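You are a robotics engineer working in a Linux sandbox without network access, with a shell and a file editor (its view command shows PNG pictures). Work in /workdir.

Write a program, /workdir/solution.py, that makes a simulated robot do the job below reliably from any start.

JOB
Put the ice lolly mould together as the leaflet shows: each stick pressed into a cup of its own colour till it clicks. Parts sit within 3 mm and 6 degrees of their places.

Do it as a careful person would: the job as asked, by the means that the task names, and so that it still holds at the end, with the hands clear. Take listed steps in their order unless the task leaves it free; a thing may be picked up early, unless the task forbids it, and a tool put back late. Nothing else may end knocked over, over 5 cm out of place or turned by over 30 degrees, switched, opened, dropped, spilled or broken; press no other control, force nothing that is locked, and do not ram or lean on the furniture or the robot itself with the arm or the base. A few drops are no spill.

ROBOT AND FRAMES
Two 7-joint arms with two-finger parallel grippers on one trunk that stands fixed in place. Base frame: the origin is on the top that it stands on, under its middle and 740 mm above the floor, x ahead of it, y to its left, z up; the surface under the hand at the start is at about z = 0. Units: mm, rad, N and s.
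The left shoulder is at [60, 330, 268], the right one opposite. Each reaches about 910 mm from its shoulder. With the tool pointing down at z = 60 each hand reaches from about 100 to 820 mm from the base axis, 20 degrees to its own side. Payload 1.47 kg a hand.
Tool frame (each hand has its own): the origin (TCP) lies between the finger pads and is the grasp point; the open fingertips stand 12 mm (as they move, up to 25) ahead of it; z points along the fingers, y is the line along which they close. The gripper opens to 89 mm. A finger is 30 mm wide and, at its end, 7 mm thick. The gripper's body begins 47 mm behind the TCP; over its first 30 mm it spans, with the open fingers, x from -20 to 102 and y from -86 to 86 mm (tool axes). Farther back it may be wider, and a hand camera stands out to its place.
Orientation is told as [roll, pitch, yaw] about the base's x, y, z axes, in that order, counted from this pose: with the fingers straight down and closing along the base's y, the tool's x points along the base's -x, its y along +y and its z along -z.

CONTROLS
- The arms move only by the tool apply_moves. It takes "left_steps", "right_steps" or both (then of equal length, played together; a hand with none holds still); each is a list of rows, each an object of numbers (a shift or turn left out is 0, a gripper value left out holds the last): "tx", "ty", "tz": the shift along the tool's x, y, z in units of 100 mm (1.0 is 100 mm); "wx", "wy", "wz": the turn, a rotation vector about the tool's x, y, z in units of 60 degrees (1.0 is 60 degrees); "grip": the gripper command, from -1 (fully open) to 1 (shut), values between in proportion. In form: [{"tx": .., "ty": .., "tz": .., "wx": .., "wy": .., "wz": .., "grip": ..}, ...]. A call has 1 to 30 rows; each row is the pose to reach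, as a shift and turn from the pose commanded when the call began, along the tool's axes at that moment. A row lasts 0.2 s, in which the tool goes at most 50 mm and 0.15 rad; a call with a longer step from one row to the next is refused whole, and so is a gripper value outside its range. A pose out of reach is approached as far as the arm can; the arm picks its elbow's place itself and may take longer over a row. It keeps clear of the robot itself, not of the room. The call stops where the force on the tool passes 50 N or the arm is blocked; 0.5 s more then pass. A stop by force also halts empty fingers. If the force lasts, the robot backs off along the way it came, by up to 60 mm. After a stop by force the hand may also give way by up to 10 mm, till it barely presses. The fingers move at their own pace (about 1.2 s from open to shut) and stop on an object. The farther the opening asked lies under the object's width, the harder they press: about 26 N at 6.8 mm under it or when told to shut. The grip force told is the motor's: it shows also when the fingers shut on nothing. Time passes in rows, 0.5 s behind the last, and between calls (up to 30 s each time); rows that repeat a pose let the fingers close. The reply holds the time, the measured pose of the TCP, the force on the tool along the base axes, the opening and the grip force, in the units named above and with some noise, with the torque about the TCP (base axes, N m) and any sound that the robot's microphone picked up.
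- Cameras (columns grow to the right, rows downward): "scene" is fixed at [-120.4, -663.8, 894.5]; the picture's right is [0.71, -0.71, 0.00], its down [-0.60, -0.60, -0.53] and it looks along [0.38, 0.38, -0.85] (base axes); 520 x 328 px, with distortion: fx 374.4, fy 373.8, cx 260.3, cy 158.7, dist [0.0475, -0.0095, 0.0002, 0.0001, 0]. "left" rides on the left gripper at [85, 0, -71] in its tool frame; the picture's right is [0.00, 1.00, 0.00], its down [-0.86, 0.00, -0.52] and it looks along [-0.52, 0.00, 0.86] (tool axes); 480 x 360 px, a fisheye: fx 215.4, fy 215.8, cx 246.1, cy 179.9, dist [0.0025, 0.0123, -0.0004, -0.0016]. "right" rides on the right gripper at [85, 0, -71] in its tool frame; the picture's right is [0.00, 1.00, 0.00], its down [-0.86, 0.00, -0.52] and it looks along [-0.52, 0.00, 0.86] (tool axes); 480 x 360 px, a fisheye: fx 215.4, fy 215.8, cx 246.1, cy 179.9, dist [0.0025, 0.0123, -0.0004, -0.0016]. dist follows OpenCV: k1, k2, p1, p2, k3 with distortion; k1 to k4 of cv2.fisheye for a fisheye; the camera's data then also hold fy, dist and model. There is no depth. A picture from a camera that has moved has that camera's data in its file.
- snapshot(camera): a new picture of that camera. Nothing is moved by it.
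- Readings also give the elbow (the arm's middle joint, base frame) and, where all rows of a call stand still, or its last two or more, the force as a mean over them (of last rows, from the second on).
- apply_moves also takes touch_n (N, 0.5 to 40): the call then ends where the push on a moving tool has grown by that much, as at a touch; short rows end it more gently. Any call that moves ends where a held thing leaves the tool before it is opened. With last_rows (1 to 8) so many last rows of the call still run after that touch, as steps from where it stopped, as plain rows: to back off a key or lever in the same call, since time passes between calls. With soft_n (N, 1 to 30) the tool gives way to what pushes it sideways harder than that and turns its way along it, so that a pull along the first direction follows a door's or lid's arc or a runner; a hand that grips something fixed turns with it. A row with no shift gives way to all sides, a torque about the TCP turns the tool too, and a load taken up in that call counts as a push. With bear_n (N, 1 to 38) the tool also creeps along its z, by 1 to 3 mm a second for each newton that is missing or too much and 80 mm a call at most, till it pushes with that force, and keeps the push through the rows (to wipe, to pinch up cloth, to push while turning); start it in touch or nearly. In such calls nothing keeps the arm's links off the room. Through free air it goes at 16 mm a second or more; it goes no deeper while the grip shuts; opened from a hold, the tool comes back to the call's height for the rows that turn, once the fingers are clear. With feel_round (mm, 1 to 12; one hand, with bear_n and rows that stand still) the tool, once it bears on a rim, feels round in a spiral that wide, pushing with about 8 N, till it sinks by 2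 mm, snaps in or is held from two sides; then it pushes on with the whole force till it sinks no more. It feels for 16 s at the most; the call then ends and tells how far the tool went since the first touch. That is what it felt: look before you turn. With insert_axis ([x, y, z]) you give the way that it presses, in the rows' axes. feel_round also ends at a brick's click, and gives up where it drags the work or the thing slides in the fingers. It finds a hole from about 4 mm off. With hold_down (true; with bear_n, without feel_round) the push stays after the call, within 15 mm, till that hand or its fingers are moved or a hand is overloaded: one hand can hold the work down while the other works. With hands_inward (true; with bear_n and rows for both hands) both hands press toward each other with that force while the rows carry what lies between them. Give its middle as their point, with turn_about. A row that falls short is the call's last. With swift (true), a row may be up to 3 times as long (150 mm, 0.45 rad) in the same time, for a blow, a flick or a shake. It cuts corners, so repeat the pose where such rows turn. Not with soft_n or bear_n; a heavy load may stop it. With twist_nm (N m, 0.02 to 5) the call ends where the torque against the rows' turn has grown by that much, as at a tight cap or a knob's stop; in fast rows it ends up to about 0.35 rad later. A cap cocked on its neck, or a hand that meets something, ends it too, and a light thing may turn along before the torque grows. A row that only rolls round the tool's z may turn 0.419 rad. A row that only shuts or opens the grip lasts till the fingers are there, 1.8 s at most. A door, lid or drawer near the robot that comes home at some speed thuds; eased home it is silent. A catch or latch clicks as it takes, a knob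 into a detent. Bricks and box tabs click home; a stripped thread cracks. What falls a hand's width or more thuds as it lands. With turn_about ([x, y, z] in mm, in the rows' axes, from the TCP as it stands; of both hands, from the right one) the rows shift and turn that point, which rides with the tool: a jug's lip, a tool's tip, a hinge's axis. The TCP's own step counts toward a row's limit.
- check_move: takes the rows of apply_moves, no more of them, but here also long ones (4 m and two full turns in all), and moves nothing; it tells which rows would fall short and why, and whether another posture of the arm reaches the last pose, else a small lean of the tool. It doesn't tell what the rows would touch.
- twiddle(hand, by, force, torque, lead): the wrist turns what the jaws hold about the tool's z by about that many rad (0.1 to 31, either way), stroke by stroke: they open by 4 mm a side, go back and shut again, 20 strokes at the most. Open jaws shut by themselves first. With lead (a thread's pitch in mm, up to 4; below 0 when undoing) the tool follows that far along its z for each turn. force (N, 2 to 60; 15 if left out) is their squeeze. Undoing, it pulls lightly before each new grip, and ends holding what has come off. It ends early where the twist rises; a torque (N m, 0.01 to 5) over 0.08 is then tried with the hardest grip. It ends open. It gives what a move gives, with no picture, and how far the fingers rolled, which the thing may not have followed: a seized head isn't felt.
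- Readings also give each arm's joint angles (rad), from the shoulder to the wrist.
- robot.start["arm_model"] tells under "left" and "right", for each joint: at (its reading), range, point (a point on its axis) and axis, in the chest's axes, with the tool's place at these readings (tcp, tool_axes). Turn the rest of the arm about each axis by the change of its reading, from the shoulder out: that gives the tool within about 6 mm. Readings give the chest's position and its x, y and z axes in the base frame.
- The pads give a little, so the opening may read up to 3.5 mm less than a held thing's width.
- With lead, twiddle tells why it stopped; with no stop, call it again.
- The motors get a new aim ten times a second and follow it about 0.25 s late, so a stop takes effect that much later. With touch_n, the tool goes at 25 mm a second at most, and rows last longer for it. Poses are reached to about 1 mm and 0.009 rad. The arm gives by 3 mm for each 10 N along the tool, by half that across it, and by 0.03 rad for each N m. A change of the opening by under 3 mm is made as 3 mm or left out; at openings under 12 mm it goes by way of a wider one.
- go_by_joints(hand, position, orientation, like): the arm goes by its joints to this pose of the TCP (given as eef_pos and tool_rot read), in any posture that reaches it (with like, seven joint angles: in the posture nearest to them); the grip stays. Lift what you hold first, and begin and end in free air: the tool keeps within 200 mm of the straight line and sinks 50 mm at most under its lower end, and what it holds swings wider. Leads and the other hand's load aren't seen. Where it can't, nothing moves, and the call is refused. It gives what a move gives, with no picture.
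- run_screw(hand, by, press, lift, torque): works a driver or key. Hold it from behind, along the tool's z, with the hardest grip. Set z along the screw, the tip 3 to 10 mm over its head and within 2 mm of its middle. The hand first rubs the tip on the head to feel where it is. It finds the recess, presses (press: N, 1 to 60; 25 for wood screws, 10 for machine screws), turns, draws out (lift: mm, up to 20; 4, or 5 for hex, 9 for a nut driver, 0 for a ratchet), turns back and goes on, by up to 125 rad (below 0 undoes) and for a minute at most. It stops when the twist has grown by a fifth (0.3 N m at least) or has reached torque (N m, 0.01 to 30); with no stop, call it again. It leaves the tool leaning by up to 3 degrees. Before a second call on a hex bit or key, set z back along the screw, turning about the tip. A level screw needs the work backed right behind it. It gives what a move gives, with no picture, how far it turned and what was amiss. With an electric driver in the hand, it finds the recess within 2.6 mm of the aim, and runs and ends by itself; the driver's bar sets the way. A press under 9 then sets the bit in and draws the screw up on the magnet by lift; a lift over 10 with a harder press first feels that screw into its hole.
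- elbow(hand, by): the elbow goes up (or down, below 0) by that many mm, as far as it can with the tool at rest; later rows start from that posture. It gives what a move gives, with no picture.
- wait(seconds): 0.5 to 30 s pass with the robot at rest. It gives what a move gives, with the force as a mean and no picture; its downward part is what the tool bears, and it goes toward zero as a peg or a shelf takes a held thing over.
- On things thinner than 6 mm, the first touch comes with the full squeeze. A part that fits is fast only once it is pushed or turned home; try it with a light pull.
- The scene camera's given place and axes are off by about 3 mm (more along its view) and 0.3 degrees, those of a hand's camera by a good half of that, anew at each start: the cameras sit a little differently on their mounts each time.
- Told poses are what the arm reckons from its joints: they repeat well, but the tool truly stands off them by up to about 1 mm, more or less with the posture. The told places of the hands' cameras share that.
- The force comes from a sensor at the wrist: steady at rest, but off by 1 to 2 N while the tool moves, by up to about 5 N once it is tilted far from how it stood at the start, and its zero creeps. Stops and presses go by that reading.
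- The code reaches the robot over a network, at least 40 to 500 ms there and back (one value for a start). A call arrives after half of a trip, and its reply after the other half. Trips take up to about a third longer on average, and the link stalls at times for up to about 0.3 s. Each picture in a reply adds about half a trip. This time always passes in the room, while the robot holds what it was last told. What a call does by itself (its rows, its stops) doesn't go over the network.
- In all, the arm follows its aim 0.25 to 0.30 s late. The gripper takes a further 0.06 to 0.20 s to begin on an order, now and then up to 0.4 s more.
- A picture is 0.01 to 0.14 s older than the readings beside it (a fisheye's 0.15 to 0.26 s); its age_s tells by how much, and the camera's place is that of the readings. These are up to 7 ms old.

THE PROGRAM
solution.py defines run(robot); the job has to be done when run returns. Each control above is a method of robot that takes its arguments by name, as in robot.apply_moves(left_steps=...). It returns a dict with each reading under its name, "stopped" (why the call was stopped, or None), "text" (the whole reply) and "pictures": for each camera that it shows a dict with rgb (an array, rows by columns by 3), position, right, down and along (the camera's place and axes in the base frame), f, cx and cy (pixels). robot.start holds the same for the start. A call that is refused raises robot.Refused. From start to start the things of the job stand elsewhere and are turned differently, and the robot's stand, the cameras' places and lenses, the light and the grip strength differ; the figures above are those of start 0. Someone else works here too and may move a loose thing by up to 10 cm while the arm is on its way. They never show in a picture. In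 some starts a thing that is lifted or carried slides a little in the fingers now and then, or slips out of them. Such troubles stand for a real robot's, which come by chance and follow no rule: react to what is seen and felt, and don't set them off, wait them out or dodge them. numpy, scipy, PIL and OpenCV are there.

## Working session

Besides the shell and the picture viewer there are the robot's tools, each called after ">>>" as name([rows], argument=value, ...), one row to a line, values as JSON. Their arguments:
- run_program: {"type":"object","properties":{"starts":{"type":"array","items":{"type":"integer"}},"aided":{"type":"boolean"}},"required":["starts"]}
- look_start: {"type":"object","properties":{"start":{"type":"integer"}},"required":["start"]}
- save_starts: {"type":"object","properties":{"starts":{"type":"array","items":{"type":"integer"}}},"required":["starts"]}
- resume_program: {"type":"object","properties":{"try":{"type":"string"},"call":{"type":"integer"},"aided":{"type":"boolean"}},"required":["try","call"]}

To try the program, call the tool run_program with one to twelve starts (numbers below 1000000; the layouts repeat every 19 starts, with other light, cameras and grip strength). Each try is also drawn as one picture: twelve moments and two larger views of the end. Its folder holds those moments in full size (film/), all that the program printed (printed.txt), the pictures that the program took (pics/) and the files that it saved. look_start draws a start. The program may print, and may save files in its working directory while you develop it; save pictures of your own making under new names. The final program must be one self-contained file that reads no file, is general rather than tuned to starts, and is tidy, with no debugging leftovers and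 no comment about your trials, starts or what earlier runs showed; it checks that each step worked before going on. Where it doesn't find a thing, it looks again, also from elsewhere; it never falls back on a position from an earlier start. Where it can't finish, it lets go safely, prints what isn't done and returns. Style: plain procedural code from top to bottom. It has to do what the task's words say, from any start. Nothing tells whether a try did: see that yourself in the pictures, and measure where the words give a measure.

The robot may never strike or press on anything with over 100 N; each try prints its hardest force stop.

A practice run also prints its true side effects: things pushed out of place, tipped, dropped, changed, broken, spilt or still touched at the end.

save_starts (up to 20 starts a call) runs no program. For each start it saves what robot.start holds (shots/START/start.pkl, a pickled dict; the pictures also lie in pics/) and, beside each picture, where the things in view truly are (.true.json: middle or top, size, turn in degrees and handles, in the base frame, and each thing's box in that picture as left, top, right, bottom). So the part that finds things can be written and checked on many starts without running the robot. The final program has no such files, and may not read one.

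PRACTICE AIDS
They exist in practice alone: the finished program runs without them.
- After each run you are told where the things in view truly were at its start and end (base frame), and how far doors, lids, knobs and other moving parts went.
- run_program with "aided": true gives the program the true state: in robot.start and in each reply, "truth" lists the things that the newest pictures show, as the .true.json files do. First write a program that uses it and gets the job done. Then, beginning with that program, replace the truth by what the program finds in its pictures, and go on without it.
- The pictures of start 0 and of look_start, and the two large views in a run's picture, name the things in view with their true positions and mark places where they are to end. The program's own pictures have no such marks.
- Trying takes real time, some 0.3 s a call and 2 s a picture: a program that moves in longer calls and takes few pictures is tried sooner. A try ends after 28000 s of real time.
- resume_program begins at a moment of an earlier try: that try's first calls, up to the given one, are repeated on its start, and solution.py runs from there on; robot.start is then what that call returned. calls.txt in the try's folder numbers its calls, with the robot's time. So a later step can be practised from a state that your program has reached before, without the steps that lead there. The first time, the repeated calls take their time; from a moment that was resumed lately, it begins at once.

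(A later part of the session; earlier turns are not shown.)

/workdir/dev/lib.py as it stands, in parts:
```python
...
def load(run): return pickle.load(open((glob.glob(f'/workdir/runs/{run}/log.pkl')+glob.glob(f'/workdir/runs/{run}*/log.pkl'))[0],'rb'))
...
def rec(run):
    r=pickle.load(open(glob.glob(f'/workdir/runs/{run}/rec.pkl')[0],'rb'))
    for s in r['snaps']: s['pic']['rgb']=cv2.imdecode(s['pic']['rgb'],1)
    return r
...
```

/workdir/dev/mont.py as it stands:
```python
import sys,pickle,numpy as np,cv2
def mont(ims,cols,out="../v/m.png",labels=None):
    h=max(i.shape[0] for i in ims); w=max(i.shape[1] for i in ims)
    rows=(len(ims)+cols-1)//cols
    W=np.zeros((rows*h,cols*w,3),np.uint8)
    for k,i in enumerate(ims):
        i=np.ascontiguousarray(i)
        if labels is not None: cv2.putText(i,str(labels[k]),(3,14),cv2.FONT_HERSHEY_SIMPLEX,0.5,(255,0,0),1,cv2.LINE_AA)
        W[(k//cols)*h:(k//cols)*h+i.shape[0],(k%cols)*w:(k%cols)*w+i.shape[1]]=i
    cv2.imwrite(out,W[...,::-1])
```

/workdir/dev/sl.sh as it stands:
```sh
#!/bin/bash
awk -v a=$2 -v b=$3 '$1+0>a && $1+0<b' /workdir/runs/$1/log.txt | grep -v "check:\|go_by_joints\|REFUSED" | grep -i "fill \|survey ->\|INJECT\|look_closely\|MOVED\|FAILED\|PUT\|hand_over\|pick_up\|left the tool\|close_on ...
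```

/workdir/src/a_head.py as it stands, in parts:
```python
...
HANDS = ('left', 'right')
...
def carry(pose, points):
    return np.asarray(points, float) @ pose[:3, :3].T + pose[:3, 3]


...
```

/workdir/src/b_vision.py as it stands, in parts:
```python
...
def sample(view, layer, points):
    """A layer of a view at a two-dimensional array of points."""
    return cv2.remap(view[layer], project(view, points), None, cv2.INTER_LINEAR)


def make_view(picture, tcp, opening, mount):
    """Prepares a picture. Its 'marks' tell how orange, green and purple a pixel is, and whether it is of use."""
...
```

```bash
cd /workdir/dev; f(){ awk -v a=$2 -v b=$3 '$1+0>a && $1+0<b' ../runs/$1/log.txt | grep  "$4" | sed 's/np.int64//g; s/\.0\b//g; s/mounts.*//; s/  */ /g' | cut -c1-330; echo; }; f 027_start112 810 1190 "go_by_joints \[\|stop:"; f 027_start112 981 986 "check" | head -1; f 027_start112 1200 1352 "pick_up\|see_held\|hand_over\|put_down\|fill"; cat > t56.py <<'EOF'
from lib import *
r=rec('027_start112')
for S in (55,56,57,58,72,73):
    p=r['states'][S]['reply']
    print(S,p['time'],[(p[h+'_eef_pos'],np.round(p[h+'_joint angles'],1).tolist(),p[h+'_elbow']) for h in HANDS])
EOF
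python t56.py
```

```text
1125.8 c689 stop: stopped in row 9 (right hand): the force on the tool changed by as muc [([299.9, 39, 38], [-0.1, 0.5, 1.6])]
1138.3 c695 go_by_joints ['right'] [410, -640, 290] like [-0.7, -0, -0, 1.9, -0, 1.3, -2.3] q [-0.6, -0, -0.1, 1.9, -0, 1.3, -2.3]
1141.2 c697 stop: stopped in row 13 (left hand): the arm was blocked (arm near the robot [([249, 177.4, 307], [-0.5, -0.6, -0.1])]
1151.1 c706 go_by_joints ['left'] [200, -70, 319] like [1.2, -0.2, -0, 2, -0, 1.3, -1.9] q [1.2, -0.2, 0.1, 2, 0, 1.3, -1.9]
1168.5 c715 go_by_joints ['left'] [250, 470, 280] like [-1, -0.9, 0.2, 2.6, 0.2, 1.5, 2.3] q [-1, -0.9, 0.2, 2.6, 0.2, 1.5, 2.3]

 984.8 c507 check: right hand would fall short: row 2, 3, 4, 5, 6, 7 (row 2: the arm would meet the other arm; short by 14 mm and 0.227 rad; no clear posture reaches the last pose from here; it does with the tool turned by [-0.192, 0.192, 0] rad
1285.5 c762 pick_up right cost 20.2 w9 z[-0, -1, 0] tip[6, 5, 48.5] spare 22 skew 9
1320.8 c772 see_held -> right pu-stick[295, -485, 114] t110 y-24 sup0.73 sc53 ERR[0.1, -1.7, 0.5] dt1 dy-2 w9 z[-0, -1, -0.02] tip[5.8, 7.9, 49.2] gap 3.2 P116 S77
1320.8 c772 put_down PUT DOWN
1350.1 c781 fill -> PUT DOWN

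55 810.1 [([250.8, 470.0, 280.4], [-0.5, -0.9, -0.1, 2.6, -0.0, 1.4, -2.2], [-104.0, 234.9, 497.0]), ([126.5, -489.0, 136.5], [-1.1, -0.6, -0.6, 2.8, 0.1, 1.3, 0.7], [-27.0, -229.0, 534.0])]
56 836.2 [([300.7, 119.0, 301.4], [-1.5, -1.6, 0.6, 2.5, 1.4, 2.7, 1.0], [71.9, 33.0, 289.0]), ([298.2, 37.6, 216.1], [1.4, -0.4, -0.5, 2.7, 0.5, 0.4, -1.1], [75.1, -409.0, 553.9])]
57 840.1 [([300.7, 173.0, 373.1], [-1.6, -1.4, 0.5, 2.3, 1.1, 2.6, 0.8], [99.0, 55.1, 376.0]), ([298.2, 37.6, 216.1], [1.4, -0.4, -0.5, 2.7, 0.5, 0.4, -1.1], [75.0, -410.1, 553.9])]
58 855.8 [([299.6, 118.6, 301.6], [-1.5, -1.7, 0.6, 2.5, 1.4, 2.7, 1.0], [73.0, 33.0, 286.8]), ([300.0, 37.3, 217.1], [1.4, -0.4, -0.5, 2.6, 0.5, 0.4, -1.1], [75.8, -408.1, 554.9])]
72 977.9 [([300.5, 118.9, 301.0], [-1.5, -1.7, 0.6, 2.5, 1.4, 2.7, 1.0], [80.1, 33.1, 282.9]), ([300.1, 37.8, 216.3], [1.4, -0.4, -0.5, 2.6, 0.5, 0.4, -1.1], [74.9, -406.0, 555.1])]
73 1187.0 [([249.6, 470.0, 279.6], [-1.0, -0.9, 0.2, 2.6, 0.2, 1.5, 2.3], [-37.1, 156.0, 489.2]), ([199.7, -639.0, 319.8], [1.0, -1.7, -0.6, 2.1, -1.1, 2.4, -3.1], [-80.2, -591.9, 283.9])]
```

```bash
cd /workdir/dev; f(){ awk -v a=$2 -v b=$3 '$1+0>a && $1+0<b' ../runs/$1/log.txt | grep  "$4" | sed 's/np.int64//g; s/\.0\b//g; s/mounts.*//; s/  */ /g; s/rack \[.*loose/loose/' | cut -c1-230; echo; }; f 027_start112 90 520 "pick_up\|look_closely\|fill\|survey ->" | head -44;  f 027_start112 1490 1560 "pick_up\|look_closely\|fill\|survey ->"; cat > t57.py <<'EOF'
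from lib import *
E={h:[] for h in HANDS}
for f in sorted(glob.glob('/workdir/runs/0[12][4579]_start*/rec.pkl')):
    r=pickle.load(open(f,'rb'))
    for s in r['states']:
        p=s['reply']
        for h,pl in (('left',(250,470,280)),('right',(410,-640,290))):
            if np.linalg.norm(np.array(p[h+'_eef_pos'])-pl)<30: E[h].append(tuple(np.round(np.array(p[h+'_elbow'])/10).astype(int)*10))
for h in HANDS:
    e=np.array(sorted(set(E[h]),key=lambda x:x[2])); print(h,len(e),e[:10].tolist(),np.percentile(e,[5,50,95],axis=0).tolist())
EOF
python t57.py
```

```text
 92.3 c55 survey -> loose 12 unsure [] 
 92.3 c55 fill cup 0 green S1
 138.5 c67 look_closely -> right [241, 117, 46] views 2 P13 loose 13 gr-cup[242, 117, 44] t1 y90 sup0.83 sc1257 ERR[-0.1, -0.3, -1.5] dt1 dy-0 S2
 138.5 c67 pick_up right cost 0.6 w24 z[0, 0, -1] tip[0, 0, 58] spare 22 skew 0
 174.8 c86 fill -> seated
 174.8 c86 fill cup 1 orange S5
 195.5 c95 look_closely -> left [384, 36, 36] views 2 P18 loose 12 or-stick[384, 33, 49] t5 y39 sup0.59 sc461 ERR[123.9, 409.2, -5.5] dt5 dy-46 S6
 195.5 c95 fill -> MOVED
 195.5 c95 fill cup 2 purple S7
 205.5 c101 look_closely -> left [209, -26, 45] views 2 P20 loose 12 pu-cup[208, -26, 41] t4 y46 sup0.69 sc473 ERR[-1.2, 0.6, -5.5] dt4 dy-1 S8
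 205.5 c101 pick_up left cost 0.6 w24 z[0, 0, -1] tip[0, 0, 58] spare 22 skew 0
 212.6 c104 pick_up -> MOVED
 212.6 c104 fill -> MOVED
 212.6 c104 fill cup 1 orange S9
 224 c110 look_closely -> left [242, 45, 44] views 2 P23 loose 12 or-stick[241, 44, 54] t8 y90 sup0.56 sc599 ERR[-19, 419.6, -1.4] dt8 dy5 S10
 224 c110 fill -> MOVED
 224 c110 fill cup 2 purple S11
 234.2 c116 look_closely -> left [209, -27, 42] views 2 P25 loose 12 pu-stick[209, -29, 54] t5 y48 sup0.54 sc294 ERR[-85.8, 457.3, 28.4] dt-106 dy78 S12
 234.2 c116 fill -> MOVED
 234.2 c116 fill cup 1 orange S13
 234.2 c116 fill -> NOT FOUND
 268.4 c137 survey -> loose 11 unsure [] 
 268.4 c137 fill cup 2 purple S15
 305.5 c149 look_closely -> left [209, -26, 45] views 2 P33 loose 11 pu-cup[208, -27, 41] t3 y46 sup0.67 sc501 ERR[-0.6, -0.4, -5] dt3 dy-1 S16
 305.5 c149 pick_up left cost 0.6 w24 z[0, 0, -1] tip[0, 0, 58] spare 22 skew 0
 343.1 c170 fill -> seated
 343.1 c170 fill cup 1 orange S19
 356 c176 look_closely -> left [384, 35, 36] views 2 P38 loose 10 or-stick[384, 34, 49] t5 y39 sup0.61 sc510 ERR[124.4, 409.6, -5.6] dt5 dy-46 S20
 356 c176 fill -> MOVED
 356 c176 fill cup 1 orange S21
 364.8 c182 look_closely -> left [241, 45, 45] views 2 P40 loose 10 or-cup[242, 44, 41] t2 y90 sup0.46 sc288 ERR[-0.3, -1.3, -5.5] dt2 dy0 S22
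 364.8 c182 pick_up left cost 0.7 w24 z[0, 0, -1] tip[0, 0, 58] spare 22 skew 0
 370 c185 pick_up -> MOVED
 370 c185 fill -> MOVED
 370 c185 fill cup 1 orange S23
 398.3 c197 look_closely -> right [242, 44, 41] views 2 P43 loose 11 or-cup[243, 44, 43] t0 y90 sup0.68 sc1092 ERR[0.6, -0.7, -2.8] dt0 dy0 S24
 398.3 c197 pick_up left cost 0.6 w24 z[0, 0, -1] tip[0, 0, 58] spare 22 skew 0
 465.8 c227 fill -> seated
 465.8 c227 fill cup 3 purple S27
 478 c233 look_closely -> left [322, 117, 45] views 2 P48 loose 10 pu-cup[322, 117, 44] t2 y90 sup0.61 sc498 ERR[0.2, -0.2, -2.5] dt2 dy0 S28
 478 c233 pick_up left cost 0.7 w24 z[0, 0, -1] tip[0, 0, 58] spare 22 skew 0
 484.3 c236 pick_up -> MOVED
 484.3 c236 fill -> MOVED
 484.3 c236 fill cup 4 orange S29
1518.4 c866 look_closely -> right [210, 37, 26] views 2 P134 loose 5 pu-stick[210, 37, 24] t111 y180 sup0.89 sc1318 ERR[0.1, 0.5, -1.7] dt-0 dy-0 S83
1518.4 c866 pick_up right cost 7.3 w48 z[0, -0.97, 0.26] tip[0, -8.7, 53.8] spare 22 skew 0
1525.8 c869 pick_up -> MOVED
1525.8 c869 fill -> MOVED
1525.8 c869 fill stick 2 purple S84
1539 c875 look_closely -> right [210, 37, 24] views 2 P137 loose 5 S85
1539 c875 pick_up right cost 7.4 w11 z[0, -0.97, 0.26] tip[0, -8.7, 23.3] spare 22 skew 0

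left 79 [[-60, 600, 290], [-70, 600, 300], [-60, 600, 300], [-80, 590, 310], [-90, 580, 320], [-100, 570, 330], [-110, 570, 330], [-110, 560, 340], [-120, 560, 340], [-100, 570, 340]] [[-160.0, 150.0, 319.0], [-130.0, 340.0, 470.0], [-39.00000000000006, 581.0, 500.0]]
right 7 [[30, -610, 360], [0, -550, 460], [80, -360, 560], [100, -350, 560], [100, -360, 560], [90, -350, 560], [90, -360, 560]] [[9.000000000000002, -592.0, 390.0], [90.0, -360.0, 560.0], [100.0, -350.0, 560.0]]
```

```bash
cd /workdir/dev; cat > t58.py <<'EOF'
from lib import *
rows=[]
for f in [f for p in ('015','019','024','027') for f in sorted(glob.glob(f'/workdir/runs/{p}_*/rec.pkl'))]:
    r=pickle.load(open(f,'rb')); job=r['states'][1]['job']; rack=job['fixtures']['rack']
    for h,idx in (('right',(6,7,8)),('left',(9,10,11))):
        tops=[];tables=[]
        for i in idx:
            s=r['snaps'][i]; pic=dict(s['pic'],rgb=cv2.imdecode(s['pic']['rgb'],1)); v=make_view(pic,s['tool'],s['gap'],np.eye(4))
            P=carry(rack,[(x,y,60) for x in np.arange(-90,91,6) for y in (-8,-4,0,4,8)])
            tops.append(np.median(sample(v,'image',P[None])[0],0))
        body=[]
        for s in [s for s in r['snaps'] if s['hand']==h][:30]:
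            im=cv2.imdecode(s['pic']['rgb'],1); body.append(np.median(im[335:358,200:290].reshape(-1,3),0))
        def c(a): l=np.log(np.array(a)+10.); return np.stack([l[...,0]-l[...,1],l[...,1]-l[...,2]],-1)
        rows.append((f.split('/')[-2],h,c(tops).mean(0),c(tops).std(0),np.mean(tops).round(),np.median(c(body),0),c(body).std(0),c(body)[:3].mean(0),np.mean(body).round()))
pickle.dump(rows,open('v/t58.pkl','wb'))
rows.sort(key=lambda x:x[2][0])
for x in rows[:8]+rows[-8:]: print(x[0],x[1][0],'top',x[2].round(2),x[3].round(2),x[4],'body',x[5].round(2),x[6].round(2),x[7].round(2),x[8])
T=np.array([x[2] for x in rows]); B=np.array([x[7] for x in rows])
print(T.mean(0),T.std(0),(T-B).mean(0),(T-B).std(0)); print(np.sort(T[:,1]).round(2))
EOF
python t58.py; cat reg.py | head -70
```

```text
027_start112 l top [-0.3  -0.13] [0.   0.01] 168.0 body [-0.21 -0.05] [0.06 0.06] [-0.18 -0.01] 126.0
015_start13 l top [-0.06 -0.  ] [0.01 0.01] 183.0 body [0.02 0.07] [0.05 0.05] [0.08 0.14] 117.0
019_start69 l top [-0.04 -0.  ] [0. 0.] 197.0 body [0.02 0.07] [0.06 0.07] [0.09 0.13] 112.0
027_start111 r top [-0.03 -0.01] [0. 0.] 198.0 body [0.01 0.02] [0.04 0.05] [0.06 0.08] 153.0
019_start63 l top [-0.03  0.02] [0.   0.01] 221.0 body [0.05 0.1 ] [0.05 0.05] [0.1  0.14] 141.0
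024_start90 r top [-0.03  0.02] [0. 0.] 221.0 body [0.01 0.06] [0.05 0.06] [0.07 0.15] 154.0
019_start57 r top [-0.02 -0.  ] [0. 0.] 193.0 body [0.04 0.06] [0.04 0.05] [0.1  0.14] 116.0
015_start16 l top [-0.02 -0.  ] [0. 0.] 201.0 body [0.05 0.08] [0.05 0.05] [0.11 0.13] 129.0
015_start30 l top [0.04 0.02] [0.   0.01] 183.0 body [0.07 0.05] [0.06 0.08] [0.16 0.12] 121.0
019_start72 l top [0.04 0.03] [0.   0.01] 174.0 body [0.14 0.1 ] [0.06 0.05] [0.17 0.13] 128.0
015_start22 r top [0.04 0.04] [0. 0.] 203.0 body [0.1  0.09] [0.03 0.04] [0.15 0.18] 139.0
027_start114 r top [0.05 0.02] [0. 0.] 197.0 body [0.08 0.06] [0.03 0.05] [0.15 0.14] 144.0
015_start4 l top [0.05 0.05] [0.01 0.01] 179.0 body [0.16 0.15] [0.05 0.06] [0.19 0.16] 107.0
019_start66 r top [0.05 0.04] [0. 0.] 212.0 body [0.13 0.12] [0.04 0.05] [0.16 0.16] 133.0
027_start116 l top [0.06 0.06] [0.   0.01] 176.0 body [0.08 0.07] [0.06 0.07] [0.2  0.19] 137.0
015_start1 l top [0.07 0.06] [0. 0.] 198.0 body [0.09 0.08] [0.05 0.05] [0.17 0.15] 144.0
[0.00198836 0.01775251] [0.04235316 0.0246507 ] [-0.12011392 -0.12554787] [0.01609476 0.01772935]
[-0.13 -0.01 -0.01 -0.01 -0.01 -0.01 -0.   -0.   -0.   -0.   -0.    0.
  0.    0.    0.    0.    0.    0.    0.    0.    0.01  0.01  0.01  0.01
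  0.01  0.01  0.01  0.01  0.01  0.01  0.01  0.01  0.01  0.01  0.02  0.02
  0.02  0.02  0.02  0.02  0.02  0.02  0.02  0.02  0.02  0.02  0.02  0.02
  0.02  0.02  0.03  0.03  0.03  0.03  0.03  0.03  0.03  0.03  0.03  0.03
  0.03  0.04  0.04  0.04  0.04  0.04  0.04  0.04  0.05  0.05  0.05  0.05
  0.06  0.06  0.06  0.07]
import sys,glob,pickle,re,os
os.environ['OMP_NUM_THREADS']=os.environ['OPENBLAS_NUM_THREADS']='1'
src=sys.argv[1]
exec(open('lib.py').read().replace("/workdir/src/",f"/workdir/{src}/"))
cv2.setNumThreads(1)
from multiprocessing import Pool
def cmp(p,t):
    tilt=np.degrees(np.arccos(np.clip(p['pose'][2,2],-1,1)))
    return float(np.linalg.norm(middle(p)-t['centre'])),float(abs(tilt-t['tilt'])),p['kind']==t['name'].split()[-1]
def one(name):
    r=rec(name); out={}
    for line in open(f'/workdir/runs/{name}/log.txt'):
        m=re.search(r'look_closely -> \w+ \[(.*?)\] views (\d) P(\d+).* S(\d+)',line)
        s=re.search(r'check_seats -> (\d+) P(\d+) S(\d+)',line)
        if m:
            spot=np.array(eval(m[1])); n,P,S=map(int,m.groups()[1:]); Ps=range(P-n+1,P+1)
        elif s and int(s[1])<12:
            P,S=int(s[2]),int(s[3]); Ps=range(P-5,P+1) if S else range(6); spot=None
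        else: continue
        if not len(Ps): continue
        job=jobof(r,S); views=[vw(r,i) for i in Ps]
        T={}
        for i in (Ps if spot is None else Ps[-1:]):
            for t in r['snaps'][i]['truth'] or []:
                if t['name'].endswith(('cup','stick')) and 'centre' in t: T[t['name'],tuple(np.round(np.array(t['centre'])/4))]=t
        seats=[middle(p) for p in seated(job)]
        T=[t for t in T.values() if all(np.linalg.norm(c-t['centre'])>6 for c in seats)]
        if spot is None: f,u=find_parts(views,job['fixtures'],seated(job),WORK_AREA)
        else:
            T=sorted(T,key=lambda t:apart(np.array(t['centre']),spot))[:1]
            if not T or apart(np.array(T[0]['centre']),spot)>45: continue
            kept=[p for p in job['loose'] if apart(middle(p),np.array(T[0]['centre']))>25 or COLOURS[p['colour']] not in T[0]['name']]
            f,u=find_parts(views,job['fixtures'],seated(job)+kept,area_round(spot,70))
        for t in T:
            c=[cmp(p,t) for p in f if COLOURS[p['colour']] in t['name']]
            out[name,S,spot is None,t['name'],tuple(np.round(t['centre'])),round(t['tilt'])]=min(c) if c else (999,0,False)
    return out
if __name__=='__main__':
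    names=[p.split('/')[-1] for pat in sys.argv[2:] for p in sorted(glob.glob(f'/workdir/runs/{pat}_start*'))]
    with Pool(os.cpu_count()) as pool: res={k:v for o in pool.map(one,names,1) for k,v in o.items()}
    pickle.dump(res,open(f'/tmp/reg_{src}.pkl','wb'))
    for sv in (True,False):
        v=[x for k,x in res.items() if k[2]==sv]
        print('survey' if sv else 'close',len(v),'good',sum(d<7 and a<20 and k for d,a,k in v),'wrong',sum(d<45 and not(d<7 and a<20 and k) for d,a,k in v),'missing',sum(d>=45 for d,a,k in v))
```

```bash
cd /workdir; ls; cat mk.sh; wc -l src/*; cat src/a_head.py src/c_motion.py
```

```text
dev
mk.sh
pics
runs
shots
solution.py
src
src_v1
src_v2
src_v3
src_v4
src_v5
src_v6
src_v7
src_v8
start0
truths.py
v
#!/bin/bash
cd /workdir
if [ "$1" = final ]; then cat src/[a-d]_*.py > solution.py; else cat src/[a-d]_*.py dev/wrap.py > solution.py; fi
python -c "import ast;ast.parse(open('solution.py').read())" && wc -l solution.py
  163 src/a_head.py
  480 src/b_vision.py
  380 src/c_motion.py
  595 src/d_job.py
 1618 total
"""Puts the ice lolly mould together: cups into the rack as the leaflet shows, then the sticks into the cups.

The hand cameras find the leaflet, the rack, the stick stand and the parts by fitting their shapes to the pictures.
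Each part is picked up, passed to the other hand if that seats it better, measured in the fingers and put in by feel.

Lengths are in mm and angles in rad. A pose is a 4 x 4 matrix in the base frame.
"""
import cv2
import numpy as np
from scipy.spatial.transform import Rotation

COLOURS = ('orange', 'green', 'purple')
HANDS = ('left', 'right')
X, Y, Z = np.eye(3)
FULL_GAP = 88.9
WORK_AREA = ((20, 600), (-760, 400))
WHOLE_TOP = ((-100, 600), (-760, 620))
LEAFLET_LEAN = np.radians(60)
GLARE = 0.45  # the mark of a pixel that glare has left only a tint of its colour


class Dropped(Exception):
    """The part that was held has left the fingers."""


# ---------------------------------------------------------------- poses

def unit(v):
    return v / np.maximum(np.linalg.norm(v, axis=-1, keepdims=True), 1e-9)


def shift(x=0.0, y=0.0, z=0.0):
    pose = np.eye(4)
    pose[:3, 3] = x, y, z
    return pose


def turn(axis, angle=1.0):
    pose = np.eye(4)
    pose[:3, :3] = Rotation.from_rotvec(np.asarray(axis, float) * angle).as_matrix()
    return pose


def carry(pose, points):
    return np.asarray(points, float) @ pose[:3, :3].T + pose[:3, 3]


def inverse(pose):
    return np.linalg.inv(pose)


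def angle_between(a, b):
    return float(np.arccos(np.clip((np.sum(a[:3, :3] * b[:3, :3]) - 1) / 2, -1, 1)))


def apart(a, b):
    """The level distance between points."""
    return np.linalg.norm((a - b)[..., :2], axis=-1)


def ramp(value, low, high):
    return np.clip((value - low) / (high - low), 0, 1)


DOWN = turn(Y, np.pi)


# ---------------------------------------------------------------- shapes

def piece(radius, *levels):
    """Corners of a convex piece through rounded rectangles, each given as height, length and width."""
    corners = []
    for z, long, wide in levels:
        for quarter, (sx, sy) in enumerate(((1, 1), (-1, 1), (-1, -1), (1, -1))):
            for a in np.pi / 2 * (quarter + np.array([0, 0.5, 1])):
                corners.append((sx * (long / 2 - radius) + radius * np.cos(a),
                                sy * (wide / 2 - radius) + radius * np.sin(a), z))
    return np.array(corners + corners[-12:] * (3 - len(levels)))


def lattice(low, high, step):
    """Points on the faces of a box."""
    lines = [np.linspace(a, b, int(np.ceil((b - a) / step)) + 1) for a, b in zip(low, high)]
    points = np.stack(np.meshgrid(*lines), -1).reshape(-1, 3)
    return points[((points == low) | (points == high)).any(1)]


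def rectangle(x, y, z, long, wide, corner, sign, step):
    """Points on the straight sides of a level rectangle, with the way out of the material at each."""
    rows = []
    for side in (1, -1):
        for t in np.linspace(corner - long / 2, long / 2 - corner, int(long / step) + 1):
            rows.append((x + t, y + side * wide / 2, z, 0, side * sign, 0))
        for t in np.linspace(corner - wide / 2, wide / 2 - corner, int(wide / step) + 1):
            rows.append((x + side * long / 2, y + t, z, side * sign, 0, 0))
    return rows


# A part's origin is the middle of its lower end, x its long side, z up when it is in place.
PIECES = {
    'cup': np.array([piece(6, (0, 32, 16), (52, 42, 24)), piece(7, (52, 50, 32), (55, 50, 32)),
                     piece(6, (55, 42, 24), (75, 42, 24))]),
    'stick': np.array([piece(1, (0, 7, 2.5), (5, 11, 3), (44, 11, 3)), piece(5, (44, 32, 14), (50, 38, 20)),
                       piece(6, (50, 48, 30), (53, 48, 30)), piece(2.5, (53, 17, 8), (66, 24.5, 8), (85, 22, 6.5))]),
}
HEIGHT = {'cup': 75.0, 'stick': 85.0}
SEAT = {'cup': 8.0, 'stick': 33.0}
# The ways a part can rest: the axis it has fallen about, its tilt in degrees and the height of its middle.
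RESTS = {
    'cup': ((X, 0, 42), (X, 82, 16), (Y, 81, 24), (X, 180, 38)),
    'stick': ((X, 0, 54), (X, 111, 22), (X, 74, 16), (Y, 68, 25), (Y, 113, 31)),
}
HOLES = [(x, y) for y in (32, -32) for x in (-62, 0, 62)]
RACK_EDGES = np.array(rectangle(0, 0, 60, 200, 124, 4, 1, 5)
                      + [row for x, y in HOLES for row in rectangle(x, y, 60, 43, 25, 6, -1, 5)])
SLOTS = [(x, y) for y in (40, -40) for x in (-72, 0, 72)]
STAND_EDGES = np.array([row for y in (40, -40) for row in rectangle(0, y, 56, 200, 22, 2, 1, 5)]
                       + [row for x, y in SLOTS for row in rectangle(x, y, 56, 12, 5.5, 1, -1, 4)]
                       + rectangle(0, 0, 8, 220, 150, 12, 1, 8))
BOXES = {
    'rack': [((-100, -62, 0), (100, 62, 60))],
    'stand': [((-100, 29, 0), (100, 51, 56)), ((-100, -51, 0), (100, -29, 56)), ((-110, -75, 0), (110, 75, 8))],
    'leaflet': [((-210, 0, -4), (210, 306, 0))],
}
FIXTURE_SKIN = {name: np.vstack([lattice(low, high, step) for low, high in BOXES[name]])
                for name, step in (('rack', 6), ('stand', 5), ('leaflet', 12))}


def tip_reach(opening):
    """How far the fingertips stand ahead of the TCP."""
    return 55 * np.cos(np.arcsin((35.465 - (FULL_GAP - opening) / 2) / 55)) - 30.04


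def gripper_boxes(inner, outer):
    """The gripper's half on the tool's +y side as boxes, with the room that a finger sweeps between two openings."""
    tip = tip_reach(inner)
    finger = ((16, 0, 8, 7), (16, 8, 20, 10), (16, 20, 42, 13), (16, 42, 56, 25), (11, 56, 90, 52))
    boxes = [((-width, inner / 2, tip - far), (width, min(outer / 2 + thick, 86), tip - near))
             for width, near, far, thick in finger]
    return np.array(boxes + [((-24, -53, -90), (33, 53, -45)), ((-50, -50, -230), (50, 50, -90)),
                             ((33, -18, -125), (103, 18, -58))], float)


def skin(pieces):
    """Points on the sides of convex pieces."""
    rings = pieces.reshape(-1, 3, 12, 3)
    share = np.linspace(0, 1, 16)[:, None, None, None, None]
    rings = rings + share * (np.roll(rings, 1, 2) - rings)
    points = (rings[:, :, :2] + share[..., None] * (rings[:, :, 1:] - rings[:, :, :2])).reshape(-1, 3)
    return points[np.unique((points / (4, 3, 3)).round(), axis=0, return_index=True)[1]]


SKIN = {kind: np.vstack([skin(pieces), pieces.reshape(-1, 3)]) for kind, pieces in PIECES.items()}


def middle(part):
    return carry(part['pose'], Z * HEIGHT[part['kind']] / 2)


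def corners_of(part):
    return carry(part['pose'], PIECES[part['kind']])


# ---------------------------------------------------------------- the arms

def forward(arm, joints):
    """Tool places and axes, and the joints' points and axes, for rows of joint angles."""
    axes, place = np.tile(np.eye(3), (len(joints), 1, 1)), np.tile(arm['chest'], (len(joints), 1))
    points, hinges = [], []
    for i in range(7):
        hinge, point = unit(np.array(arm['axis'][i])), np.array(arm['point'][i])
        points.append(axes @ point + place)
        hinges.append(axes @ hinge)
        cross, angle = np.cross(np.eye(3), hinge), (joints[:, i] - arm['at'][i])[:, None, None]
        axes = axes @ (np.eye(3) + np.sin(angle) * cross + (1 - np.cos(angle)) * (cross @ cross))
        place = points[-1] - axes @ point
    return axes @ arm['tcp'] + place, axes @ np.array(arm['tool_axes']).T, np.stack(points, 1), np.stack(hinges, 1)


def postures(arm, goals):
    """Joint angles for each goal from several first guesses, and how awkward each is (infinite if it fails)."""
    guesses = [(0, 0, 0, 1.7, 0, 1.4, roll) for roll in (-2, 0, 2)]
    guesses += [(0, -0.2, 0, elbow, side * twist, bend, roll) for side in (1, -1) for roll in (-1.5, 1.5)
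                for elbow, twist, bend in ((2.0, 1.2, 0.7), (2.8, 2.7, -0.5))]
    low, high = np.array(arm['range']).T
    joints = np.tile(np.array(guesses, float), (len(goals), 1))
    goals = np.repeat(goals, len(guesses), 0)
    outward = goals[:, :3, 3] - arm['shoulder']
    joints[:, 0] = arm['axis'][0][2] * np.arctan2(outward[:, 1], outward[:, 0])
    for step in range(45):
        places, axes, points, hinges = forward(arm, joints)
        turns = Rotation.from_matrix(goals[:, :3, :3] @ axes.transpose(0, 2, 1)).as_rotvec()
        errors = np.c_[(goals[:, :3, 3] - places) / 300, turns][..., None]
        effect = np.concatenate([np.cross(hinges, places[:, None] - points) / 300, hinges], 2).transpose(0, 2, 1)
        ease = 0.25 * (np.exp((low - joints) / 0.2) - np.exp((joints - high) / 0.2))[..., None] * (step < 37)
        inner = effect @ effect.transpose(0, 2, 1) + 0.001 * np.eye(6)
        change = (ease + effect.transpose(0, 2, 1) @ np.linalg.solve(inner, errors - effect @ ease))[..., 0]
        change /= np.maximum(1, 2 * np.abs(change).max(1, keepdims=True))
        joints = np.clip(joints + change, low + 0.04, high - 0.04)
    costs = 3 * np.exp(-np.minimum(joints - low, high - joints) / 0.15).sum(1) + np.exp((0.75 - joints[:, 3]) / 0.15)
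    costs += 1.5 * ramp(joints[:, 5], 0.6, 0) + 0.2 * joints[:, 2] ** 2 + 0.05 * joints[:, 4] ** 2
    sound = (np.abs(errors).max((1, 2)) < 0.004) & (points[:, 3, 2] > 380) & (points[:, 5, 2] > 170)
    return joints.reshape(-1, len(guesses), 7), np.where(sound, costs, np.inf).reshape(-1, len(guesses))


def strain(job, hand, goals):
    """How awkward each goal is for an arm at best, with what it has met there before."""
    costs = np.full(len(goals), np.inf)
    own, others = (job['arms'][one]['shoulder'] for one in (hand, other(hand)))
    wrists, knuckles, cameras = (goals[:, :3] @ (x, 0, z, 1) for x, z in ((0, -150), (0, -246), (103, -90)))
    near = (np.linalg.norm(wrists - own, axis=1) < 790) & (apart(wrists, own) > 125) & (apart(wrists, others) > 185)
    if near.any():
        costs[near] = postures(job['arms'][hand], goals[near])[1].min(1)
    for pose, penalty in job['shunned'][hand]:
        alike = np.sum(goals[:, :3, :3] * pose[:3, :3], (1, 2)) > 1 + 2 * np.cos(0.35)
        costs += penalty * alike * (np.linalg.norm(goals[:, :3, 3] - pose[:3, 3], axis=1) < 25)
    if 'leaflet' in job['fixtures']:
        local, (low, high) = carry(inverse(job['fixtures']['leaflet']), knuckles), BOXES['leaflet'][0]
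        costs += 12 * ramp(np.linalg.norm(local - local.clip(low, high), axis=1), 140, 110)
    costs += 2 * ramp(apart(wrists, own), 165, 125) + 9 * ramp(apart(wrists, others), 235, 185)
    return costs + 12 * ramp(apart(cameras, own), 110, 80) + 12 * ramp(apart(cameras, others), 165, 130)


def other(hand):
    return HANDS[1 - HANDS.index(hand)]


def tool(job, hand):
    pose = shift(*job['reply'][hand + '_eef_pos'])
    pose[:3, :3] = Rotation.from_euler('xyz', job['reply'][hand + '_tool_rot']).as_matrix()
    return pose @ DOWN


def gap(job, hand):
    return job['reply'][hand + '_finger_gap']


def grip_value(opening):
    return float(np.clip(1 - 2 * opening / FULL_GAP, -1, 1))


def between(start, goal, step, angle, spin=0):
    """Poses from one to another in steps; spin adds whole turns about the vertical."""
    twist = Rotation.from_matrix(goal[:3, :3] @ start[:3, :3].T).as_rotvec()
    way = goal[:3, 3] - start[:3, 3]
    count = int(max(np.linalg.norm(way) / step, np.linalg.norm(twist + 2 * np.pi * spin * Z) / angle)) + 1
    poses = []
    for share in np.arange(1, count + 1) / count:
        pose = turn(Z, 2 * np.pi * spin * share) @ turn(twist, share) @ start
        pose[:3, 3] = start[:3, 3] + share * way
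        poses.append(pose)
    return poses


def rows_for(start, poses):
    """The rows of a call that lead from a pose through others."""
    rows, last = [], np.zeros(3)
    for pose in poses:
        pose = inverse(start) @ pose
        twist = Rotation.from_matrix(pose[:3, :3]).as_rotvec()
        last = min((twist, twist - 2 * np.pi * unit(twist)), key=lambda vector: np.linalg.norm(vector - last))
        values = np.r_[pose[:3, 3] / 100, last * 3 / np.pi].tolist()
        rows.append(dict(zip(('tx', 'ty', 'tz', 'wx', 'wy', 'wz'), values)))
    return rows


def in_reach(job, hand, waypoints):
    return 'every row is in reach' in job['robot'].check_move(**{hand + '_steps': rows_for(tool(job, hand), waypoints)})


def is_at(job, hand, goal):
    now = tool(job, hand)
    return np.linalg.norm(now[:3, 3] - goal[:3, 3]) < 6 and angle_between(now, goal) < 0.06


def act(job, control, **arguments):
    """Runs one of the robot's controls and notes the reply. Raises Dropped if the held part is gone after it."""
    job['reply'] = getattr(job['robot'], control)(**arguments)
    job['clicked'] |= 'snap' in str(job['reply'].get('heard'))
    stopped = job['reply']['stopped']
    if job['held'] and stopped and 'left the tool' in stopped:
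        job['reply'] = dict(job['robot'].wait(seconds=1), stopped=stopped)
    if job['held'] and gap(job, job['held']['hand']) < 1:
        job['held'] = None
        raise Dropped


def move(job, hand, waypoints, step=45, opening=None, **options):
    """Moves through waypoints in straight lines and tells whether the hand got there."""
    start = tool(job, hand)
    poses = [pose for a, b in zip([start] + waypoints, waypoints) for pose in between(a, b, step, 0.14)]
    for first in range(0, len(poses), 21):
        rows = rows_for(poses[first - 1] if first else start, poses[first:first + 21])
        if opening is not None:
            rows = [dict(row, grip=grip_value(opening)) for row in rows]
        act(job, 'apply_moves', **{hand + '_steps': rows}, **options)
        if job['reply']['stopped'] or not is_at(job, hand, poses[first + len(rows) - 1]):
            return False
    return True


def set_gap(job, hand, opening):
    act(job, 'apply_moves', **{hand + '_steps': [dict(grip=grip_value(opening))]})


def swing(job, hand, goal, like):
    """Goes to a goal by the joints, in a posture like the given one. Tells whether the hand got there."""
    try:
        act(job, 'go_by_joints', hand=hand, position=goal[:3, 3].tolist(), like=like.tolist(),
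            orientation=Rotation.from_matrix((goal @ DOWN)[:3, :3]).as_euler('xyz').tolist())
    except job['robot'].Refused:
        return False
    return is_at(job, hand, goal)


def raised(pose, height):
    return shift(z=max(0.0, height - pose[2, 3])) @ pose


def from_shoulders(job, pose):
    """The level ways from the two shoulders to a pose."""
    return [(pose[:3, 3] - arm['shoulder']) * (1, 1, 0) for arm in job['arms'].values()]


def outside(job, pose, radius):
    """A pose moved out till it is at least so far from the nearer shoulder."""
    way = min(from_shoulders(job, pose), key=np.linalg.norm)
    return shift(*unit(way) * max(0.0, radius - np.linalg.norm(way))) @ pose


def leaflet_height(job, points):
    """How high the leaflet stands under each point, with some room to spare round it."""
    if 'leaflet' not in job['fixtures']:
        return 0
    local = carry(inverse(job['fixtures']['leaflet'] @ turn(X, -LEAFLET_LEAN)), points)
    return 265 * ramp(local[:, 1], 0, 153) * (np.abs(local[:, 0]) < 255)


def safe_height(job, hand, poses):
    """How high the TCP must be for the hand and its load to pass over all things in any of the poses."""
    top = max([100] + [corners_of(part)[..., 2].max() for part in job['loose'] + seated(job)])
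    bodies = [(lattice(low, high, 50) * (1, side, 1), 45)
              for low, high in gripper_boxes(0, FULL_GAP) for side in (1, -1)]
    if job['held'] and job['held']['hand'] == hand:
        bodies.append((carry(inverse(job['held']['grasp']['pose']), SKIN[job['held']['part']['kind']]), 22))
    points = np.vstack([body for body, _ in bodies])
    margins = np.concatenate([np.full(len(body), margin) for body, margin in bodies])
    return max((np.maximum(top, leaflet_height(job, carry(pose, points))) + margins - points @ pose[2, :3]).max()
               for pose in poses)


def go_over(job, hand, goal, then=(), opening=None):
    """Goes up, over the things and down to a goal, in a posture from which the poses in 'then' can be reached too."""
    start, then = tool(job, hand), list(then)
    yaw = Rotation.from_matrix(goal[:3, :3] @ start[:3, :3].T).as_rotvec()[2]
    room = min(230, *np.linalg.norm(from_shoulders(job, start) + from_shoulders(job, goal), axis=1))
    for spin, radius in ((0, room), (0, 290), (-np.sign(yaw), room), (-np.sign(yaw), 290)):
        height = safe_height(job, hand, between(start, goal, 40, 0.41, spin))
        up, over = raised(start, height), raised(goal, height)
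        across = [outside(job, pose, radius) for pose in [up] + between(up, over, 88, 0.41, spin)]
        way = [start, up] + across + [over, goal]
        way = [pose for last, pose in zip(way, way[1:]) if not np.allclose(last, pose, atol=0.001)] or [goal]
        if in_reach(job, hand, way + then):
            return move(job, hand, way, opening=opening)
    joints, costs = postures(job['arms'][hand], np.array(([goal] + then)[-1:]))
    likes = []
    for like in joints[0][np.argsort(costs[0])[:np.isfinite(costs).sum()]]:
        if all(np.abs(like - one).max() > 1 for one in likes):
            likes.append(like)
    for like in likes[:3]:
        up, over = (raised(pose, safe_height(job, hand, [pose])) for pose in (tool(job, hand), goal))
        move(job, hand, [up, outside(job, up, 290), raised(outside(job, up, 290), 280)], opening=opening)
        way = [outside(job, over, 290), over, goal]
        if swing(job, hand, raised(way[0], 280), like) and in_reach(job, hand, way + then):
            return move(job, hand, way, opening=opening)
    return False


def park(job, hand):
    """Takes a hand out of the other's way, with its elbow up and back."""
    now = tool(job, hand)
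    place = np.array([250, 470, 280] if hand == 'left' else [410, -640, 290])
    if np.linalg.norm(now[:3, 3] - place) < 30:
        return
    goals = np.array([shift(*place) @ turn(Z, yaw) @ DOWN for yaw in np.radians(np.arange(0, 360, 30))])
    joints, costs = postures(job['arms'][hand], goals)
    for i in np.argsort(costs.min(1) + [0.3 * angle_between(now, goal) for goal in goals])[:3]:
        if go_over(job, hand, goals[i]):
            like = joints[i, costs[i].argmin()]
            if np.abs(like - job['reply'][hand + '_joint angles'])[1:6].max() > 0.8:
                swing(job, hand, goals[i], like)
            return


def travel(job, hand, goal, then=(), opening=None):
    """Goes to a goal. A twisted shoulder that is in the way is set right by way of the parking place."""
    if go_over(job, hand, goal, then, opening):
        return True
    if abs(job['reply'][hand + '_joint angles'][2]) < 1:
        return False
    park(job, hand)
    return go_over(job, hand, goal, then, opening)


# ---------------------------------------------------------------- room for the gripper

def obstacles(job, centre, leave_out=None):
    """Points on all that a gripper must not meet round a place: dense nearby and sparse farther off."""
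    clouds = [carry(pose, FIXTURE_SKIN[name]) for name, pose in job['fixtures'].items()]
    clouds += [carry(part['pose'], SKIN[part['kind']]) for part in job['loose'] + seated(job) if part is not leave_out]
    clouds += [job['trunk'], job['clutter']]
    points = np.vstack(clouds)
    distance = apart(points, centre)
    return points[(distance < 75) | ((distance < 300) & (np.arange(len(points)) % 5 == 0))]


def point_room(pose, boxes, points):
    """The least distance of points from the gripper."""
    local = carry(inverse(pose), points).T
    local[1] = np.abs(local[1])
    local = local[:, (local[1] < 120) & (np.abs(local[0] - 25) < 110) & (local[2] < 60)]
    return np.maximum(boxes[:, 0, :, None] - local, local - boxes[:, 1, :, None]).max(1).min(initial=30.0)


def clearance(pose, boxes, points):
    """The least distance of points, and of the table, from the gripper."""
    rise = np.array([pose[2, 0], -abs(pose[2, 1]), pose[2, 2]])
    return min(point_room(pose, boxes, points), pose[2, 3] + (boxes * rise).min(1).sum(1).min())


# The ways to hold a part: closing axis, the place pinched, its width, how far the fingertips pass it, and a cost.
HOLDS = {
    'cup': ((Y, (0, 0, 65), 24, (7, 4, 0), 0.0), (X, (0, 0, 65), 42, (7, 4, 0), 1.0),
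            (X, (0, 0, 31), 41, (8, 5), 0.5), (Y, (0, 0, 31), 23, (10, 5), 0.5)),
    'stick': ((Y, (0, 0, 72), 8, (15, 10, 4), 0.0), (X, (0, 0, 72), 24.5, (10, 4), 2.0),
              (X, (0, 0, 21), 11, (9, 5), 0.7), (Y, (0, 0, 21), 3, (10, 5), 1.0),
              (X, (0, 0, 51.5), 48, (9, 4), 0.3), (Y, (0, 0, 51.5), 30, (12, 5), 0.3),
              (Z, (0, 7, 48.5), 9, (2,), 1.5), (Z, (0, -7, 48.5), 9, (2,), 1.5),
              (Z, (16, 0, 48.5), 9, (3,), 1.5), (Z, (-16, 0, 48.5), 9, (3,), 1.5)),
}


# Variants of a grasp, from plain to fine: a skew about the vertical, a tilt about the closing axis and a step aside.
TWEAKS = (
    [(0, 0, 0)],
    [(skew, 0, 0) for skew in (-0.45, -0.3, -0.15, 0.15, 0.3, 0.45)],
    [(skew, tilt, aside) for skew in (-0.2, 0, 0.2) for tilt, aside in ((0.13, 0), (0, 3), (0.13, 3))],
)


def list_grasps(kind):
    """All grasps in which the fingers meet a part only where meant, as poses of the tool in the part's frame."""
    grasps = []
    for closing, place, width, depths, cost in HOLDS[kind]:
        for angle in range(0, 360, 15):
            ahead = turn(closing, np.radians(angle))[:3, :3] @ (Y if closing is Z else Z)
            if closing is Z and ahead @ unit(np.array(place) * (1, 1, 0)) > -0.99:
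                continue
            for depth in depths:
                for aside in (0, 6, -6):
                    pose = shift(*place)
                    pose[:3, :3] = np.array([np.cross(closing, ahead), closing, ahead]).T
                    pose = pose @ shift(aside, 0, depth - tip_reach(width))
                    for twin in (pose, pose @ turn(Z, np.pi)):
                        fingers = gripper_boxes(width + 1.5, width + 24)
                        if point_room(twin, fingers, SKIN[kind]) > 0.4:
                            grasps.append(dict(pose=twin, width=width,
                                               cost=cost + 0.4 * depths.index(depth) + 0.6 * (aside != 0)))
    return grasps


def room_for(grasp, part_pose, spare, points):
    """The gripper's clearance in a grasp when it opens by so much more than the part's width."""
    boxes = gripper_boxes(grasp['width'], grasp['width'] + spare)
    boxes[:, 0, 1] = -90
    return clearance(part_pose @ grasp['pose'], boxes, points)


def crowding(room, least=1):
    return np.inf if room < least else 3 * np.exp(-room / 3)


def seat_pose(job, kind, hole):
    return job['fixtures']['rack'] @ shift(*HOLES[hole], SEAT[kind])


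def seated(job):
    return [dict(kind=kind, colour=job['plan'][hole], pose=seat_pose(job, kind, hole)) for kind, hole in job['done']]


def free_grasps(job, part, tweaks):
    """The grasps for which there is room round a loose part. A skewed one turns the part as the fingers shut."""
    points = obstacles(job, middle(part), part)
    free = []
    for index, plain in enumerate(job['grasps'][part['kind']]):
        lean = np.arccos(np.clip(-part['pose'][2] @ plain['pose'][:, 2], -1, 1))
        for skew, tilt, aside in tweaks if lean < 0.85 else ():
            reach = tip_reach(plain['width'])
            grasp = dict(plain, pose=plain['pose'] @ shift(aside, 0, reach) @ turn(Y, tilt) @ shift(z=-reach))
            tip = shift(*carry(grasp['pose'], reach * Z))
            aim = dict(grasp, pose=tip @ turn(part['pose'][2, :3], skew) @ inverse(tip) @ grasp['pose'])
            options = []
            for spare, extra in ((22, 0), (14, 0.5), (9, 1.5)):
                room = room_for(aim, part['pose'], spare, points)
                cost = crowding(room, job['least_room']) + extra
                if (skew or tilt or aside) and np.isfinite(cost):
                    fingers = gripper_boxes(grasp['width'] + spare, grasp['width'] + spare)
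                    cost = max(cost, crowding(point_room(aim['pose'], fingers, SKIN[part['kind']])) + extra)
                options.append((cost, spare))
            cost, spare = min(options)
            cost += grasp['cost'] + 2 * lean + 5 * abs(skew) + 0.3 * aside
            if np.isfinite(cost):
                free.append(dict(cost=cost, index=index, grasp=grasp, aim=aim['pose'], spare=spare, part=part))
    return sorted(free, key=lambda way: way['cost'])


def ways_to_seat(job, hand, grasps, kind, hole):
    """For each grasp, the cost of seating the part so, and the half turn about its axis that goes with it."""
    seat = seat_pose(job, kind, hole)
    points = obstacles(job, seat[:3, 3])
    costs = np.full((len(grasps), 2), np.inf)
    flips = (np.eye(4), turn(Z, np.pi))
    for i, grasp in enumerate(grasps):
        lean = np.arccos(np.clip(-grasp['pose'][2, 2], -1, 1))
        if lean < 0.7:
            costs[i] = [crowding(room_for(grasp, seat @ flip, 12, points)) for flip in flips]
            costs[i] += 3 * lean + 25 * max(0, lean - 0.2)
    places = np.argwhere(np.isfinite(costs))
    if len(places):
        goals = np.array([seat @ flips[j] @ grasps[i]['pose'] for i, j in places])
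        costs[np.isfinite(costs)] += np.maximum(strain(job, hand, goals), strain(job, hand, shift(z=130) @ goals))
    return costs, flips


def fit_together(giver, takers):
    """The clearance between two grippers that hold the same part, for each of the second one's grasps."""
    points = np.vstack([lattice(low, high, 6 if i < 4 else 16)
                        for i, (low, high) in enumerate(gripper_boxes(giver['width'], giver['width'] + 12))])
    points = carry(giver['pose'], np.vstack([points, points * (1, -1, 1)]))
    return np.array([point_room(grasp['pose'], gripper_boxes(grasp['width'], grasp['width'] + 18), points)
                     for grasp in takers])
```

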